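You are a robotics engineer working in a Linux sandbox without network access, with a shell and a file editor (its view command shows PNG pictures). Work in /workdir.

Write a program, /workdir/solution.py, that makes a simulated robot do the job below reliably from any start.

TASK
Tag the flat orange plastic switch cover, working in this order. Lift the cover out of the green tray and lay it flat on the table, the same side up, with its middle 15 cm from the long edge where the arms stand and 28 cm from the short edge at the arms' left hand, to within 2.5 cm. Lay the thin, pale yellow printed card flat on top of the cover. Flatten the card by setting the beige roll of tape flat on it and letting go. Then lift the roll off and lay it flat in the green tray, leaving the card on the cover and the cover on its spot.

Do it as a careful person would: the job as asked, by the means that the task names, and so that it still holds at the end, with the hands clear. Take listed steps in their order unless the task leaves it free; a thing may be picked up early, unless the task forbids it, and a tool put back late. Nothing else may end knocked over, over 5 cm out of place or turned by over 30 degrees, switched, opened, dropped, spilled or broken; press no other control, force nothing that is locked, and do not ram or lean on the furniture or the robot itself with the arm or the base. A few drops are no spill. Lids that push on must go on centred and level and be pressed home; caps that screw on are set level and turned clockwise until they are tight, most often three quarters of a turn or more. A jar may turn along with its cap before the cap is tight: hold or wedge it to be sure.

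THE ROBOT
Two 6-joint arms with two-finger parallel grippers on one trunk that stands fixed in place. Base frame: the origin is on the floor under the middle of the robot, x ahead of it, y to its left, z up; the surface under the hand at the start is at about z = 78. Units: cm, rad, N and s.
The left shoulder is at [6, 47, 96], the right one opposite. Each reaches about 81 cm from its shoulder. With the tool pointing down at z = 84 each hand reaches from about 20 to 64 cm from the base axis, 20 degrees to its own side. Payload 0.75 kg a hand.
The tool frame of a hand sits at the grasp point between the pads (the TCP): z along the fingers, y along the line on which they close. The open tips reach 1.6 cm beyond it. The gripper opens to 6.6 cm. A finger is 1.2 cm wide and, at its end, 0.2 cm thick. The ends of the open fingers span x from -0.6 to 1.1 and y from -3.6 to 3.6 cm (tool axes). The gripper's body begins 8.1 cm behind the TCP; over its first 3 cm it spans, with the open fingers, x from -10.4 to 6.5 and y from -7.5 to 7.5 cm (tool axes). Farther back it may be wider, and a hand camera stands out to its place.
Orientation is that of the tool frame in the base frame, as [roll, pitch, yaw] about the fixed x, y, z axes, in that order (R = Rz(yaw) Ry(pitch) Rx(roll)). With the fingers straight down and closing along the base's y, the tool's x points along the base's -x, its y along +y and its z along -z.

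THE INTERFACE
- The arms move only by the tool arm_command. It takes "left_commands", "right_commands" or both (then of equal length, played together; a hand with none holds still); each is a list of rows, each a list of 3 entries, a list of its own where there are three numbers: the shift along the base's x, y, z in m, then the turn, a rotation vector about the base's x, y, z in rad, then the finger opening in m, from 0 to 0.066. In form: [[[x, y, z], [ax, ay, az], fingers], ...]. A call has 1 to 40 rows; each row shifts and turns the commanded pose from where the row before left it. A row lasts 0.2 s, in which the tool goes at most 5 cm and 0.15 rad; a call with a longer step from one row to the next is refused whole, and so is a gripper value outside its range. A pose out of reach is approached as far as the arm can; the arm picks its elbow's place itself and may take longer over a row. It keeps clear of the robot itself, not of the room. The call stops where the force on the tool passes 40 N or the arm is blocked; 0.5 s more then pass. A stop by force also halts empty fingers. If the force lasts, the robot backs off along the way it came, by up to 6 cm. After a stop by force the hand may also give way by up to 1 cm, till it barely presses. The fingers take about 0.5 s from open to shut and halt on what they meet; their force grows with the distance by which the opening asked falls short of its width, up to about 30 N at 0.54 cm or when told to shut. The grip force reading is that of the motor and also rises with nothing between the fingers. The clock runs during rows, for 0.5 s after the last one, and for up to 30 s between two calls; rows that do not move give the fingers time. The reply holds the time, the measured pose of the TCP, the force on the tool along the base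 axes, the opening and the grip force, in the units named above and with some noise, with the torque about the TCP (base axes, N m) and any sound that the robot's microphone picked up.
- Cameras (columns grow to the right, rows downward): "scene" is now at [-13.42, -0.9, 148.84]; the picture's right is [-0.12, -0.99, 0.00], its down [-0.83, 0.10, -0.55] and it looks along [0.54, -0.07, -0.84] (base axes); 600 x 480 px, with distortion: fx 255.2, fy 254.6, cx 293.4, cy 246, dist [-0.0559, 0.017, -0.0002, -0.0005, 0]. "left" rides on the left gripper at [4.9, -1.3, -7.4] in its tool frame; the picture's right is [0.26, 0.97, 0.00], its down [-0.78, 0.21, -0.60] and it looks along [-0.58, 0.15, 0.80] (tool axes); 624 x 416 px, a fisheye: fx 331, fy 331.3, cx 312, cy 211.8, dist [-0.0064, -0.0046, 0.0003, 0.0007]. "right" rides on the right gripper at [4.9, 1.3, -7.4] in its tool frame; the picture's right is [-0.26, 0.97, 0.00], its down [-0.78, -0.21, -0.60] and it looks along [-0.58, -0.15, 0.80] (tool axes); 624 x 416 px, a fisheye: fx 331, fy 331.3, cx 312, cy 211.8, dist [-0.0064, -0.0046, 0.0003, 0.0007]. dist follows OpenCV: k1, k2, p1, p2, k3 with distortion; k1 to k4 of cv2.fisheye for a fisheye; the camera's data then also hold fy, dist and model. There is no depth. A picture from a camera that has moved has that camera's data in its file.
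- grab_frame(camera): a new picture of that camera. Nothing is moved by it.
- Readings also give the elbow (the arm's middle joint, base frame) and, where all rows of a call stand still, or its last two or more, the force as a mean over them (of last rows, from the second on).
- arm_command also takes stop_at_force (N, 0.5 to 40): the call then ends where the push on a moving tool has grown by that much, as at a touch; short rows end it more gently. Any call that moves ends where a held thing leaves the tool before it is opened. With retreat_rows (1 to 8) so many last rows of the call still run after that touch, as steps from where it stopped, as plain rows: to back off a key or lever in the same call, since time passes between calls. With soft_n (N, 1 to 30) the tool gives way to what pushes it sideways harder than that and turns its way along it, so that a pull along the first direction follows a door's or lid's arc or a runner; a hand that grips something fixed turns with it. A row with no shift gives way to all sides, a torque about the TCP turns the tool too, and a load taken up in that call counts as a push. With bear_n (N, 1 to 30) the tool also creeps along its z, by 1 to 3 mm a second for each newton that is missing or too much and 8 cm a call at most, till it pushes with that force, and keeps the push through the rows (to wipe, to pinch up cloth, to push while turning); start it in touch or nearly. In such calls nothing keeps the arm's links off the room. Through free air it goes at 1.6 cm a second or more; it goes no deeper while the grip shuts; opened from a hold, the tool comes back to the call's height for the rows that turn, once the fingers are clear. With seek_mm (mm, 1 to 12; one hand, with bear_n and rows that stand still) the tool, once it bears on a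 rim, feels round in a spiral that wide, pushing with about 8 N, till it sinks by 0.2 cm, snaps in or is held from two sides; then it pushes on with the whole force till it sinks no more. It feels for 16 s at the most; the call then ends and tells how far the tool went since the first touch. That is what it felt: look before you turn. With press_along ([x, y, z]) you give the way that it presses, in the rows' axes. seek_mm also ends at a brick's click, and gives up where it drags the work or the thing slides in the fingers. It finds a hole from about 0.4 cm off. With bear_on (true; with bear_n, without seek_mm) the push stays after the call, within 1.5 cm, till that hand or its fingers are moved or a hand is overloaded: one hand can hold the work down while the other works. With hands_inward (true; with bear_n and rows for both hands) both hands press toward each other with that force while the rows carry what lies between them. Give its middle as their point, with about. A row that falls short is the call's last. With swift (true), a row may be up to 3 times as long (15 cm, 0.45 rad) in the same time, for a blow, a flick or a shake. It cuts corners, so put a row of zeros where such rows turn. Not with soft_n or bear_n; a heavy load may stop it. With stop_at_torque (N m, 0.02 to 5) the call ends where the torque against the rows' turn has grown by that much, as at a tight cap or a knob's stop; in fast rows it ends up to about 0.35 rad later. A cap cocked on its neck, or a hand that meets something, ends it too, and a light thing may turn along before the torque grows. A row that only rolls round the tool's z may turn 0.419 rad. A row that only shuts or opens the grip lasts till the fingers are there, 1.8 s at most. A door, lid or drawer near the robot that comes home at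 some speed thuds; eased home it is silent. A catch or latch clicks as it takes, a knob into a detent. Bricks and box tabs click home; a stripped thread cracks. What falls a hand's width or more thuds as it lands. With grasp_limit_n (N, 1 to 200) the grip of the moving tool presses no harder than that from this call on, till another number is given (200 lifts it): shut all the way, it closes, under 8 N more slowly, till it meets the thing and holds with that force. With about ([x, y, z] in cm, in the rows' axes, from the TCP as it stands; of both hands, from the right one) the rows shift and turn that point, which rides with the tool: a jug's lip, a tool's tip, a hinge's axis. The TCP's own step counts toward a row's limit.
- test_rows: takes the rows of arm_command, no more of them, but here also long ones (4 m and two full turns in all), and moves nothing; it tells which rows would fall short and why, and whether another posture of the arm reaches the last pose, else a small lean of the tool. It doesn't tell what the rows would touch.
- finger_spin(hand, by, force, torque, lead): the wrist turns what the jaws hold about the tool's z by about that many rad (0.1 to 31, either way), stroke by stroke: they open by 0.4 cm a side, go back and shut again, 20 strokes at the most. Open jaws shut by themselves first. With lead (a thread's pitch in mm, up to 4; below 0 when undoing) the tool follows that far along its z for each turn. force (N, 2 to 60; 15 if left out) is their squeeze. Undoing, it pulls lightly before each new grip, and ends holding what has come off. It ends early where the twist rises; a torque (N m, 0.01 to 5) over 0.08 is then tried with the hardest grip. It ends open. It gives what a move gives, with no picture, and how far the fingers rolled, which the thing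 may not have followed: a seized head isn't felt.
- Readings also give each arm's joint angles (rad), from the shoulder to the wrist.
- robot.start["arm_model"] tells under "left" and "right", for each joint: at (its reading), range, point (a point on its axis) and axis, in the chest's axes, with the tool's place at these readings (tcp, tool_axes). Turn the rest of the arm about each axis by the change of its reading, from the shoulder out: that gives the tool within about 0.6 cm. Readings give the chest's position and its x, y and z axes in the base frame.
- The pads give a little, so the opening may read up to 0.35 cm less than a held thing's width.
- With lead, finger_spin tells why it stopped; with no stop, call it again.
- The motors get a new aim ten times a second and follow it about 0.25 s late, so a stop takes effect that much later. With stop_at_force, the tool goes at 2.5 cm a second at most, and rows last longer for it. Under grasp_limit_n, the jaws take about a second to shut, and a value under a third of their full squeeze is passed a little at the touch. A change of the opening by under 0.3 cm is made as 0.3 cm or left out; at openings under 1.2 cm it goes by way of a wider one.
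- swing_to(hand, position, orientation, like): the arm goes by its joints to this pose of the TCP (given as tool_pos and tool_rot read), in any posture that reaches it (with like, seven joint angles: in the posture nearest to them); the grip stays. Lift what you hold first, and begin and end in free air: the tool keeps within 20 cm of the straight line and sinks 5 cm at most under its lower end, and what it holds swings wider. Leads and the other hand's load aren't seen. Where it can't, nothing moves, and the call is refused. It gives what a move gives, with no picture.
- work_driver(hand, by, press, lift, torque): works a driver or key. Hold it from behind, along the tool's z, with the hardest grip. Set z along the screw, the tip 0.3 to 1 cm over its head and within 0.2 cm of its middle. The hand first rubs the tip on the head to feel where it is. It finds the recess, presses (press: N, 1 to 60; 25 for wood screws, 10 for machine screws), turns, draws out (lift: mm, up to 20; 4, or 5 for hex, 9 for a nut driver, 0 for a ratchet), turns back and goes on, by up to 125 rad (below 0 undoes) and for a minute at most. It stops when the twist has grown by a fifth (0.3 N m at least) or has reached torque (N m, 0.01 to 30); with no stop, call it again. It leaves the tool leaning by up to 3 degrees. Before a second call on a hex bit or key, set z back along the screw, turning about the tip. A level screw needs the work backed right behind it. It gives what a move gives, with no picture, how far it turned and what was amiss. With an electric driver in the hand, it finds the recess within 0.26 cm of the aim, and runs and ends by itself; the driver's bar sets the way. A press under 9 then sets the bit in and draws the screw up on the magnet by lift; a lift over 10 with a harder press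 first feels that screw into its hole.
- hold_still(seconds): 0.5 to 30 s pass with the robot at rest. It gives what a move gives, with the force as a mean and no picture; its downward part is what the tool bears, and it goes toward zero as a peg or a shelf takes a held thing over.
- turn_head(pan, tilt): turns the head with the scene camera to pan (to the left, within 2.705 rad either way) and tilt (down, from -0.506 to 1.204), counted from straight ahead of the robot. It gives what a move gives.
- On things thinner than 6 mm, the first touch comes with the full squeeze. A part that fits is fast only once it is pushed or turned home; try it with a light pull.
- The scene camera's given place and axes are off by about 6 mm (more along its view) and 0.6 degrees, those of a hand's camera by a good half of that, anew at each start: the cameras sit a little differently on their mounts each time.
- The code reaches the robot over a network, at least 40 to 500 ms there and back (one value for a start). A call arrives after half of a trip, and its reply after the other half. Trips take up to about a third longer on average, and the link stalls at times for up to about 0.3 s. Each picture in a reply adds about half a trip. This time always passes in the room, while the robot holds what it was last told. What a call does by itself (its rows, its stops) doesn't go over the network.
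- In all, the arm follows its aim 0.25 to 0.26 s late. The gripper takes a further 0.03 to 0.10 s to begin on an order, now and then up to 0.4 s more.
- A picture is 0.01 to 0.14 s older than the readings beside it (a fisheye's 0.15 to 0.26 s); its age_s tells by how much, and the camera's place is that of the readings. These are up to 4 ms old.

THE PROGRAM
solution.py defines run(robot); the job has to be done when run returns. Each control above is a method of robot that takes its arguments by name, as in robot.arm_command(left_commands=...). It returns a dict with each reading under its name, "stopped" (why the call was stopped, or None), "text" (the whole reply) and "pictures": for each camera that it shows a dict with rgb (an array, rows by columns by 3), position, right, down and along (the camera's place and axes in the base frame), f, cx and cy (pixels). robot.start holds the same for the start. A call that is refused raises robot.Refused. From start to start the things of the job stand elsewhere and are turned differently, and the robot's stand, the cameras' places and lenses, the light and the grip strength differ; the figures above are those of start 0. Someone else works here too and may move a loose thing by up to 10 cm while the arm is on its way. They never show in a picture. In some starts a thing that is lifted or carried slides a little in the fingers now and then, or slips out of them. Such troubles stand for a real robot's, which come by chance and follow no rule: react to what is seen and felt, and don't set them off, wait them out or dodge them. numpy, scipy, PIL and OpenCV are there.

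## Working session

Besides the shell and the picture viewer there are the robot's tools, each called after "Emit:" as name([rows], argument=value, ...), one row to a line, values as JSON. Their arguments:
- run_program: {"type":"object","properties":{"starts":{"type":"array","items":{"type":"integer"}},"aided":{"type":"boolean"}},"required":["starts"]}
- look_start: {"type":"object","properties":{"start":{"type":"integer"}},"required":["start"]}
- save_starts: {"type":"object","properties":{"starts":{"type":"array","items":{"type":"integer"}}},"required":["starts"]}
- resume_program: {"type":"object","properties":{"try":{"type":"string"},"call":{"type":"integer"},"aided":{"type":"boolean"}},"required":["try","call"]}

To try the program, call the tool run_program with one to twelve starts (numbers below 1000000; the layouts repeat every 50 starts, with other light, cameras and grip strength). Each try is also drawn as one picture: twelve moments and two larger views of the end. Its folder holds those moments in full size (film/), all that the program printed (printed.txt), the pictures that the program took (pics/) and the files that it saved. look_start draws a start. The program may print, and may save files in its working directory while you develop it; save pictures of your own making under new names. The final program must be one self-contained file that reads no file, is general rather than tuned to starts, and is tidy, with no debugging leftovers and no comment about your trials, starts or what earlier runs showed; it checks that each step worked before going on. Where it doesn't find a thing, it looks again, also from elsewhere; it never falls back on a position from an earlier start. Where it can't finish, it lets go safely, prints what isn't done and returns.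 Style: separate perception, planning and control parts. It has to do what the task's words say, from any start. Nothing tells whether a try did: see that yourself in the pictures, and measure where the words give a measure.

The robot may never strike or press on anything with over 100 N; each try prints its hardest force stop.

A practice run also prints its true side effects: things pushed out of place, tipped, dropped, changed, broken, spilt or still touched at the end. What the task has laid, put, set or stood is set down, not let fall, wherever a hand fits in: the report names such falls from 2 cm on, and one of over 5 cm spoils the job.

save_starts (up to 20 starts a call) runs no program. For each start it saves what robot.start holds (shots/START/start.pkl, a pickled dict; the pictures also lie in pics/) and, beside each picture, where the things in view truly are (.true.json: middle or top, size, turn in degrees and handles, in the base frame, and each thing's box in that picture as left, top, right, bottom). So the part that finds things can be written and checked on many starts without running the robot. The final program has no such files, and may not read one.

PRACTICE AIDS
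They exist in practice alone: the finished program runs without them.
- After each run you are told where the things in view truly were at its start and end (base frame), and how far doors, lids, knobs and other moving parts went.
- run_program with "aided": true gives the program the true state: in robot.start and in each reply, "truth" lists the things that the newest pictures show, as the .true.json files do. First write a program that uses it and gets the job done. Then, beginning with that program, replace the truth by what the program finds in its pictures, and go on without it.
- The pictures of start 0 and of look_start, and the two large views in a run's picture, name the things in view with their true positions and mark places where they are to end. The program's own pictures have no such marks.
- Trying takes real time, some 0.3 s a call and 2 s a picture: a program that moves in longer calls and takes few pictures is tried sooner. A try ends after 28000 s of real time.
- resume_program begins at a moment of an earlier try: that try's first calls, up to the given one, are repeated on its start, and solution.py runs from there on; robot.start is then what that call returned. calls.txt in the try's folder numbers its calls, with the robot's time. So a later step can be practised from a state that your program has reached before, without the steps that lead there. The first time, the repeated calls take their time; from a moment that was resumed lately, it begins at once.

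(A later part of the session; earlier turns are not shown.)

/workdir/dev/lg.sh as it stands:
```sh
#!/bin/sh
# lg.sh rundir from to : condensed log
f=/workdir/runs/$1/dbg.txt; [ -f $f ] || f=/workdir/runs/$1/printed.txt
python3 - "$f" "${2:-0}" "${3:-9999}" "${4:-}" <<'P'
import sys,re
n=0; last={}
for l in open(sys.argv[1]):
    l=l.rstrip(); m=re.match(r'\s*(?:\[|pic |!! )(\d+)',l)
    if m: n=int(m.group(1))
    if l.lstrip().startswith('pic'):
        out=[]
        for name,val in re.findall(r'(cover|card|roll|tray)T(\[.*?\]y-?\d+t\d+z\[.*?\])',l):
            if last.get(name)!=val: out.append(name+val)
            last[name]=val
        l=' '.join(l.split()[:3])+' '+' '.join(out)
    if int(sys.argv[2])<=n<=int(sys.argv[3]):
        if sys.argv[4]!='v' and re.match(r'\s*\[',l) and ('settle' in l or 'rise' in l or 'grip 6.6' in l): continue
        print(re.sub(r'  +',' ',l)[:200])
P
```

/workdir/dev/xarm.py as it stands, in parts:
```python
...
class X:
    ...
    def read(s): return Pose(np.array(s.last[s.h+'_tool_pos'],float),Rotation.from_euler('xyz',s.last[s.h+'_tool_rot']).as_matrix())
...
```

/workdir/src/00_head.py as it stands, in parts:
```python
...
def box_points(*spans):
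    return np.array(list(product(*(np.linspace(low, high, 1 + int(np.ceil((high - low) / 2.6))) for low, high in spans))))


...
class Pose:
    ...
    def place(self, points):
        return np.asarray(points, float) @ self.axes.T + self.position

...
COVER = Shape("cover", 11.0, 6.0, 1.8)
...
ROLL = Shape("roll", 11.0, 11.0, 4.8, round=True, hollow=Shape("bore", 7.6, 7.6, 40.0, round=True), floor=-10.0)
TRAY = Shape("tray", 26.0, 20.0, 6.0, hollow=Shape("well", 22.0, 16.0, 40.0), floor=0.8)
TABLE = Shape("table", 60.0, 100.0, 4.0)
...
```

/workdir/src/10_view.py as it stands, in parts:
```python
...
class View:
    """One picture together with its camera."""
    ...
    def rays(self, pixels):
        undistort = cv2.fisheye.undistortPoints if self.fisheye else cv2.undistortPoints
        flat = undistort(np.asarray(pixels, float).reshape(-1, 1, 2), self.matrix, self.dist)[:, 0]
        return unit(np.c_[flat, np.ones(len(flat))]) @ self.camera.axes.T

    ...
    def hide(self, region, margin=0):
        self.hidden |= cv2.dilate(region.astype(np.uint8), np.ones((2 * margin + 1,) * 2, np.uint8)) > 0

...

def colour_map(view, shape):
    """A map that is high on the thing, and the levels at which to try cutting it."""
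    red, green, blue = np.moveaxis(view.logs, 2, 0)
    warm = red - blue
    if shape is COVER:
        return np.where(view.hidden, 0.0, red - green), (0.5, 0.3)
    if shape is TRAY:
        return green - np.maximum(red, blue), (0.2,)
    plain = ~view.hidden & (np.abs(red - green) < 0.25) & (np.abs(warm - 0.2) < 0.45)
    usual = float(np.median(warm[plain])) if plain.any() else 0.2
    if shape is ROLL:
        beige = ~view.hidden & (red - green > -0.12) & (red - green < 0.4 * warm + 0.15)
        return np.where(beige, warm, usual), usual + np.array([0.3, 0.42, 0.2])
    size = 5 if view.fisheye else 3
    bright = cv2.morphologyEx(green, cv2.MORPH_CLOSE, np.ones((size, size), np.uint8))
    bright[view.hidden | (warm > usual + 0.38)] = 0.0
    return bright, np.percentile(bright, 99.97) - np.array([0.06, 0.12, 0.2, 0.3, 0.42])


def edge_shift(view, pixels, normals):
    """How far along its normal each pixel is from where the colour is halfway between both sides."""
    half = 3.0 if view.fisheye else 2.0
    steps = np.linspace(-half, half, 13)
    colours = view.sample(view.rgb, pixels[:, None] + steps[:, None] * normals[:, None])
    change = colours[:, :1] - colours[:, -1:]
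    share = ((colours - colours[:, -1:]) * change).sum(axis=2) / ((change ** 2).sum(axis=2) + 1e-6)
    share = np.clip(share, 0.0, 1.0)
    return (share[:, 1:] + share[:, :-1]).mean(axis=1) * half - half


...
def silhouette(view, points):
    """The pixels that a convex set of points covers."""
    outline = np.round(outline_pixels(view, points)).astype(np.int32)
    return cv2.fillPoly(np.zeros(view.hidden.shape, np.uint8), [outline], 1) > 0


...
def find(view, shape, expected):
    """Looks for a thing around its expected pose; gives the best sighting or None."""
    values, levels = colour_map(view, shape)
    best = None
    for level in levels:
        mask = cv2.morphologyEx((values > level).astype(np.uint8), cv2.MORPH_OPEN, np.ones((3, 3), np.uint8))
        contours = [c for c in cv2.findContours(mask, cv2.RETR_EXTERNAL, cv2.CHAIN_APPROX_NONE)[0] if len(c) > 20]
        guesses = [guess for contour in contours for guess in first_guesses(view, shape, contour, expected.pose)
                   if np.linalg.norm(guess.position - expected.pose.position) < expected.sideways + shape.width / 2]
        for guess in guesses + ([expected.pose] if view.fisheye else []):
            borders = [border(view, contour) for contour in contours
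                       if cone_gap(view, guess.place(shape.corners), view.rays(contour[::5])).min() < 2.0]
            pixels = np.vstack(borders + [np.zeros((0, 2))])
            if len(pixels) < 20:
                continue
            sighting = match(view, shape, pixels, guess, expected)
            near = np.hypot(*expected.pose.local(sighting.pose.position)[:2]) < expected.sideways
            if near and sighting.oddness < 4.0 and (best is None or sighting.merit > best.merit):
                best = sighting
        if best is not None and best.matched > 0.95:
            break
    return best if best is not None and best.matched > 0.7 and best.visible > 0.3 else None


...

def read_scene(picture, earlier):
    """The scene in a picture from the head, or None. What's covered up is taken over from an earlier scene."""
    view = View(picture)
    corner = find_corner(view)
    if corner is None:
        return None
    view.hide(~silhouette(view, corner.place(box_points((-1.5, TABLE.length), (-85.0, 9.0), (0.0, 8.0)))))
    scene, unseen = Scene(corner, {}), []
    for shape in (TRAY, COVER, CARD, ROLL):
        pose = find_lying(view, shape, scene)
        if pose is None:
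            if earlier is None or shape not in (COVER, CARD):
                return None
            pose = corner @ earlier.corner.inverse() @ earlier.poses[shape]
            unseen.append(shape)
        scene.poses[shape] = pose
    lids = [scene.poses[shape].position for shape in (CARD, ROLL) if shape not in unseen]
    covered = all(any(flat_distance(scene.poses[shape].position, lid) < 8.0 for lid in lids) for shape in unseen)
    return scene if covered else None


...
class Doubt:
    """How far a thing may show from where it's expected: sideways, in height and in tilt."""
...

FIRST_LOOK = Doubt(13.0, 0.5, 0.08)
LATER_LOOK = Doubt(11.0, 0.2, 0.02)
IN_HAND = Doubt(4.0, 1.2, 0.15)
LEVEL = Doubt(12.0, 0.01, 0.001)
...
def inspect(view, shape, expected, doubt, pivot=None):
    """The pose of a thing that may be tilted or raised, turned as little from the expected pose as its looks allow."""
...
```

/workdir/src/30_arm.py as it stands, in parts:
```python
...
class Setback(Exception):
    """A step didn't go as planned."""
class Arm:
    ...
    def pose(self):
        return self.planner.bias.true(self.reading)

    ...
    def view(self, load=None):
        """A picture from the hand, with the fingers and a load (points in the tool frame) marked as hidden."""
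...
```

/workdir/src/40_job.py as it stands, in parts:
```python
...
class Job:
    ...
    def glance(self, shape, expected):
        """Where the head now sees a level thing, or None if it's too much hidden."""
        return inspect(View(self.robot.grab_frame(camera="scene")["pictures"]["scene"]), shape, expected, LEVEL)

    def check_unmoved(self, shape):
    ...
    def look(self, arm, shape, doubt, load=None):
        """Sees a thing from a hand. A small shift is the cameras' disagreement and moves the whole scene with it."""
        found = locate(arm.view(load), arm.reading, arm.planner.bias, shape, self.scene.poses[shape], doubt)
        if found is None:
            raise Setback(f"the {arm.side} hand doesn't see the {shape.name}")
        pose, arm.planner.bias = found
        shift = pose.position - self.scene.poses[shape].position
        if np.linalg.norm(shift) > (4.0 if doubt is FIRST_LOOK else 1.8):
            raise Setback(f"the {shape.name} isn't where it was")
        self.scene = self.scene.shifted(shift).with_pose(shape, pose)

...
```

View /tmp/m.png

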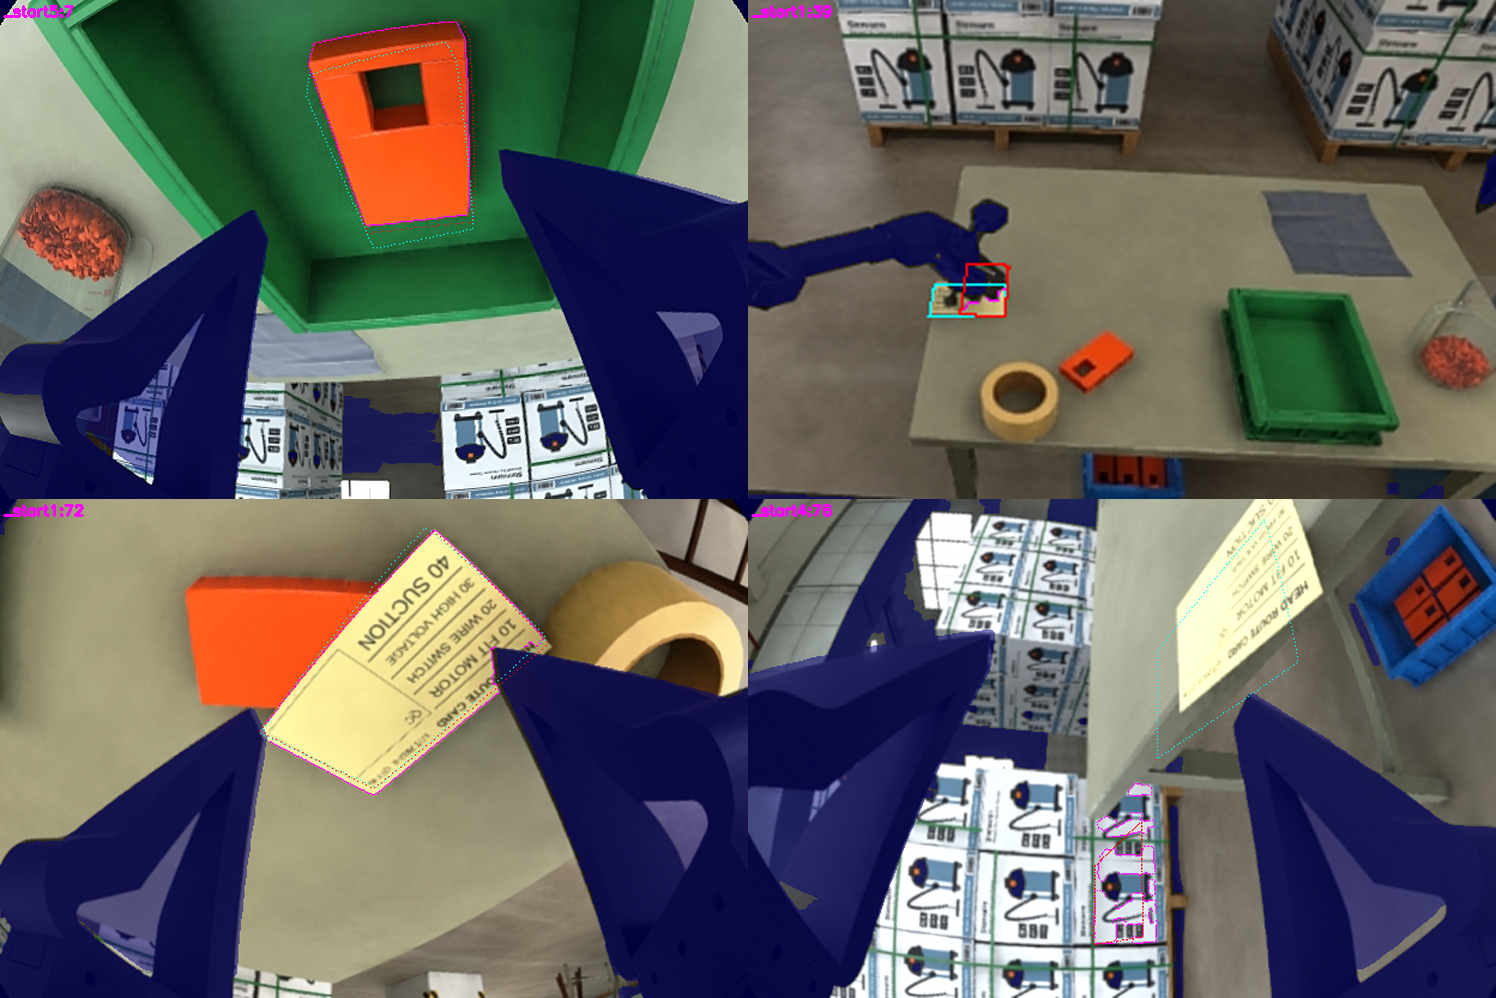

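```bash
cd /workdir; python3 - <<'E'
p='src/10_view.py'; s=open(p).read()
s=s.replace("flat = undistort(np.asarray(pixels, float).reshape(-1, 1, 2)","flat = undistort(np.array(pixels, float).reshape(-1, 1, 2)")
a=s.index("def colour_map("); b=s.index("def edge_shift(")
s=s[:a]+'''def colour_map(view, shape, focus):
    """A map that is high on the thing, and the levels at which to try cutting it. The thing is looked for in focus."""
    red, green, blue = np.moveaxis(view.logs, 2, 0)
    warm = red - blue
    if shape is COVER:
        return np.where(view.hidden, 0.0, red - green), (0.5, 0.3)
    if shape is TRAY:
        return green - np.maximum(red, blue), (0.2,)
    plain = ~view.hidden & (np.abs(red - green) < 0.25) & (np.abs(warm - 0.2) < 0.45)
    usual = float(np.median(warm[plain])) if plain.any() else 0.2
    if shape is ROLL:
        beige = ~view.hidden & (red - green > -0.12) & (red - green < 0.4 * warm + 0.15)
        return np.where(beige, warm, usual), usual + np.array([0.3, 0.42, 0.2])
    size = 5 if view.fisheye else 3
    pale = cv2.morphologyEx(green + 0.5 * np.clip(warm, 0.0, 0.4), cv2.MORPH_CLOSE, np.ones((size, size), np.uint8))
    pale[view.hidden | (warm > (0.9 if view.fisheye else usual + 0.38))] = 0.0
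    brightest = np.sort(np.r_[np.zeros(900), pale[focus]])[-900 if view.fisheye else -60]
    return pale, brightest - np.array([0.06, 0.12, 0.2, 0.3, 0.42])


'''+s[b:]
s=s.replace('''    values, levels = colour_map(view, shape)
''','''    narrow = expected.sideways < 20.0
    focus = silhouette(view, expected.pose.place(shape.corners)) if view.fisheye else ~view.hidden
    values, levels = colour_map(view, shape, focus)
''')
s=s.replace("guesses + ([expected.pose] if view.fisheye else [])","guesses + [expected.pose] * narrow")
s=s.replace("FIRST_LOOK = Doubt(13.0, 0.5, 0.08)\nLATER_LOOK = Doubt(11.0, 0.2, 0.02)","FIRST_LOOK = Doubt(4.5, 0.5, 0.08)\nLATER_LOOK = Doubt(2.0, 0.2, 0.02)")
open(p,'w').write(s)
p='src/40_job.py'; s=open(p).read()
s=s.replace('''        return inspect(View(self.robot.grab_frame(camera="scene")["pictures"]["scene"]), shape, expected, LEVEL)
''','''        view = View(self.robot.grab_frame(camera="scene")["pictures"]["scene"])
        hide_room(view, self.surveyed.corner)
        return inspect(view, shape, expected, LEVEL)
''')
s=s.replace('''            raise Setback(f"the {arm.side} hand doesn't see the {shape.name}")''','''            raise Setback(f"the {arm.side} hand doesn't see the {shape.name} where it was")''')
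s=s.replace('''        if np.linalg.norm(shift) > (4.0 if doubt is FIRST_LOOK else 1.8):
            raise Setback(f"the {shape.name} isn't where it was")
''','')
open(p,'w').write(s)
p='src/10_view.py'; s=open(p).read()
s=s.replace('''def read_scene(''','''def hide_room(view, corner):
    view.hide(~silhouette(view, corner.place(box_points((-1.5, TABLE.length), (-85.0, 9.0), (0.0, 8.0)))))


def read_scene(''')
s=s.replace('''    view.hide(~silhouette(view, corner.place(box_points((-1.5, TABLE.length), (-85.0, 9.0), (0.0, 8.0)))))
    scene, unseen''','''    hide_room(view, corner)
    scene, unseen''')
open(p,'w').write(s)
E
python3 dev/fr.py list 0.85 '011*' | awk '{k=$1; sub(/:.*/,"",k); if (c[k $3 $5]++<4) print}'; dev/lg.sh 011_start1 50 72;  dev/lg.sh 011_start3 83 118
```

```text
011_start3:24 s cover t0.001 OK vis0.76 m0.73 odd0.0 d[-0.1 -1.  -0. ] r[-0.  0. -9.]
011_start3:40 s card t0.001 OK vis0.78 m0.84 odd0.0 d[ 0.1 -0.   0. ] r[-0.  0. -1.]
011_start3:81 l card t0.08 NONE vis1.00 m0.70 odd5.5 d[-0.6 14.7  1.1] r[-3.  5. 34.]
011_start3:89 l cover t0.08 OK vis0.65 m0.77 odd2.3 d[ 3.  -0.2  2.1] r[-4. -7.  6.]
011_start3:118 l roll t0.08 OK vis0.94 m0.76 odd0.9 d[ 0.5  0.1 -0.6] r[1. 3. 7.]
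011_start3:168 l roll t0.15 OK vis0.50 m0.83 odd1.3 d[ 0.1  0.9 -1.1] r[11.  1. -3.]
011_start3:170 l roll t0.15 NONE vis0.52 m0.50 odd2.2 d[ 1.   0.7 -2.6] r[ 5. -9. -7.]
011_start3:172 l roll t0.15 NONE vis0.48 m0.53 odd2.4 d[ 0.8  0.1 -2. ] r[ -5. -10.  -5.]
011_start3:173 s roll t0.001 OK vis0.81 m0.70 odd0.0 d[-2.2  0.3 -0. ] r[-0.  0. 24.]
011_start4:13 r cover t0.02 OK vis0.71 m1.00 odd2.6 d[-0.2 -0.   0. ] r[-2. -2.  1.]
011_start4:40 s card t0.001 NONE vis0.66 m0.56 odd0.0 d[ 0.1 -0.1  0. ] r[ 0. -0. -1.]
11 of 101
 [51 t89] l at[53.44 27.71 86.28] w6.59 swing_to err[-1.65 0.02 1.23][0.6 1.4 3.2] q [-0.01 0.82 1.61 -1.6 -1.4 2.31]
pic 52 left 
 locate card exp [56.11 16.93 78. ]y-90 -> [56.81 17.14 78. ]y-90 lean[3.2 0.3 0.8] rise-0.21 vis0.87 m0.74 odd0.8
pic 54 left 
 locate card exp [56.81 17.14 78. ]y-90 -> [56.19 16.3 78. ]y-93 lean[ 2.8 -0.7 0.8] rise-0.26 vis0.94 m0.79 odd1.0
 [56 t96] l at[55.64 22. 80.1 ] w1.42 take_card err[ 0.04 -0.01 0.05][-0. 0.2 0. ]
 [57 t97] l at[55.69 22. 80.18] w0.00 grip 0.0 18.5
pic 58 left card[56.2, 16.4, 79.2]y-91t7z[78.4, 80.1]
 shows_card True
LAY az-7 dip32 card[44.85 -7.92 79.8 ]y-13 cover[45.35 -7.99 78. ]y-44 cost5.4
 [59 t102] l at[38.65 -9.62 89.22] w0.00 lay_card err[ 0.4 0.3 -0.71][ 3.1 0. -0.6]
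pic 60 left card[43.0, -10.6, 87.1]y-12t31z[83.7, 90.5]
 locate cover exp [45.35 -7.99 78. ]y-44 -> [45.47 -5.91 78. ]y-44 lean[ 3.2 -1.4 0.1] rise0.43 vis0.44 m1.00 odd1.4
LAY az-7 dip32 card[44.98 -5.85 79.8 ]y-13 cover[45.47 -5.91 78. ]y-44 cost5.3
 [61 t105] l at[40.44 -5.75 88.06] w0.00 lay_card err[-0.24 -0.13 -0.37][0.4 0.3 0.3]
 [64 t111] l at[40.45 -5.9 83.77] w6.45 lay_card err[-0.06 -0.3 1.23][-0.6 -1.1 -0.5]
 [65 t113] l at[37.69 -4.89 82.35] w6.59 lay_card err[ 0.21 0.62 -1.42][0.8 0.9 0.9]
 [66 t114] l at[35.7 -4.83 88.28] w6.59 lay_card err[-0.01 -0.2 -0.07][-0. -0.2 0.1]
pic 69 scene cover[44.0, -10.2, 78.9]y-64t0z[78.0, 79.8] card[43.6, -6.0, 79.8]y-7t0z[79.8, 79.8]
SURVEY corner [29.94 20.4 78. ]y-0 tray[ 15.22 -59.09 -0. ]y-0 cover[ 15.29 -27.72 -0. ]y-44 card[ 13.76 -25.99 1.8 ]y-7 roll[ 5.87 -16.24 -0. ]y0
 [71 t127] r at[40.56 -8.92 88.17] w6.59 swing_to err[-0.13 -0.31 -1.04][-0.5 0.9 0.1] q [ 0.83 0.53 1.41 -0. 1.04 0.04]
pic 72 right 
 locate card exp [43.64 -5.62 79.8 ]y-7 -> None nofit
Setback: the right hand doesn't see the card
pic 83 left 
 locate card exp [56.08 19.6 78. ]y-43 -> [55.82 19.99 78. ]y-43 lean[ 1.4 -5.1 3.5] rise0.11 vis0.86 m0.76 odd0.1
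 [85 t142] l at[53.61 25.94 80.11] w1.43 take_card err[ 0.03 -0.04 -0.05][ 0.2 -0. 0. ]
 [86 t143] l at[53.62 25.93 80.11] w0.00 grip 0.0 30.0
pic 87 left card[57.9, 20.8, 79.3]y-43t8z[78.2, 80.3]
 shows_card True
LAY az0 dip32 card[42.38 -2.94 79.8 ]y22 cover[43.38 -2.94 78. ]y18 cost4.4
 [88 t149] l at[36.13 -4.62 90.25] w0.00 lay_card err[ 0.47 0.31 -0.47][ 2.8 0.2 -0.2]
pic 89 left card[42.1, -4.5, 84.7]y24t40z[79.9, 89.5]
 locate cover exp [43.38 -2.94 78. ]y18 -> [45. -2.9 78. ]y18 lean[ 3.4 2.5 -3.1] rise-0.75 vis0.65 m0.77 odd2.5
LAY az0 dip32 card[44. -2.9 79.8]y22 cover[45. -2.9 78. ]y18 cost4.4
 [90 t150] l at[39.06 -2.55 89.22] w0.00 lay_card err[-0.22 -0.15 -0. ][-0.2 -0.1 -0.5]
 [92 t155] l at[38.89 -2.15 82.3 ] w6.60 lay_card err[ 0. 0.25 -0.25][ 0.6 0. -0.1]
 [93 t157] l at[36.11 -1.92 82.04] w6.60 lay_card err[ 0.22 0.23 -0.26][ 0.4 -0.4 0.1]
 [94 t159] l at[34.19 -2.13 88.1 ] w6.60 lay_card err[ 0.08 -0.21 0.06][-0.3 -0.1 0.1]
pic 97 scene card[48.1, -0.6, 79.8]y26t0z[79.8, 79.8]
SURVEY corner [30.66 25.9 78. ]y-0 tray[ 11.55 -54.73 -0. ]y-1 cover[ 15.59 -26.87 -0. ]y18 card[ 18.16 -25.56 1.8 ]y27 roll[ 5.9 -10.44 -0. ]y4
 [99 t171] r at[44.72 -1.11 87.6 ] w6.60 swing_to err[ 0.3 -0.23 -1.47][-2. 1.1 -0.5] q [ 0.88 0.73 1.11 -0.02 0.96 1.61]
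pic 100 right 
 locate card exp [48.77 0.3 79.8 ]y26 -> [47.76 0.35 79.8 ]y26 lean[ 0. -0. 1.2] rise0.00 vis0.85 m0.75 odd0.0
 [101 t174] r at[46.2 -1.12 84.56] w0.00 slide_card err[-0.21 -0.07 -0.22][-0.1 0.6 -0. ]
 [104 t180] r at[46.44 -1.08 81.66] w0.00 touch_down F [1.27, 1.14, 7.93]
pic 105 scene cover[45.5, -1.9, 78.9]y18t0z[78.0, 79.8] card[48.1, -0.5, 79.8]y26t0z[79.8, 79.8]
 inspect card rel None nofit
 [109 t185] r at[43.91 -2.51 81.69] w0.00 rub [-2.57 -1.3 -0. ]
pic 113 scene cover[43.4, -3.0, 78.9]y18t0z[78.0, 79.8] card[45.6, -2.0, 79.8]y26t0z[79.8, 79.8]
SURVEY corner [30.83 25.9 78. ]y-0 tray[ 11.51 -54.71 -0. ]y-1 cover[ 15.59 -26.87 -0. ]y18 card[ 15.61 -26.98 1.8 ]y26 roll[ 5.76 -10.43 -0. ]y1
LEG roll left tilt10lo [36.54 15.45 78. ]y-105 -> [46.3 -1.04 79.8 ]y-105
 [117 t200] l at[37.95 19.6 90.78] w6.60 swing_to err[ 0.35 0.09 -1.43][1.9 1.2 0.5] q [ 0.64 0.28 1.72 0.16 1.11 -1.25]
pic 118 left 
 locate roll exp [36.54 15.45 78. ]y-105 -> None nofit
Setback: the left hand doesn't see the roll
```

```bash
cd /workdir; ls; ls src dev; wc -l src/*.py; ls runs | tail -30; cat dev/build.sh
```

```text
dev
pics
runs
shots
solution.py
src
start0
dev:
L.py
R.py
base0.py
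base1.py
build.sh
e1.py
e2.py
e3.py
e4.py
e5.py
fr.py
hooks.py
kin0.py
lg.sh
lib0.py
mont.py
mp.py
summ.py
sv.py
t1.py
t10.py
t11.py
t12.py
t13.py
t14.py
t15.py
t2.py
t3.py
t4.py
t5.py
t6.py
t7.py
t8.py
t9.py
xarm.py

src:
00_head.py
10_view.py
20_kin.py
25_plan.py
27_card.py
30_arm.py
40_job.py
  207 src/00_head.py
  437 src/10_view.py
   67 src/20_kin.py
  206 src/25_plan.py
  181 src/27_card.py
  184 src/30_arm.py
  252 src/40_job.py
 1534 total
003_start0
004_start0
005_start0
006_start1
006_start2
006_start3
006_start4
007_start0
008_start1
008_start2
009_start0
010_start1
010_start2
010_start3
010_start4
010_start5
010_start6
011_start1
011_start3
011_start4
011_start5
#!/bin/sh
cd /workdir; if [ "$1" = final ]; then cat src/*.py > solution.py; else cat src/*.py dev/hooks.py > solution.py; fi; python3 -c "import ast;ast.parse(open('solution.py').read())"; wc -l solution.py
```

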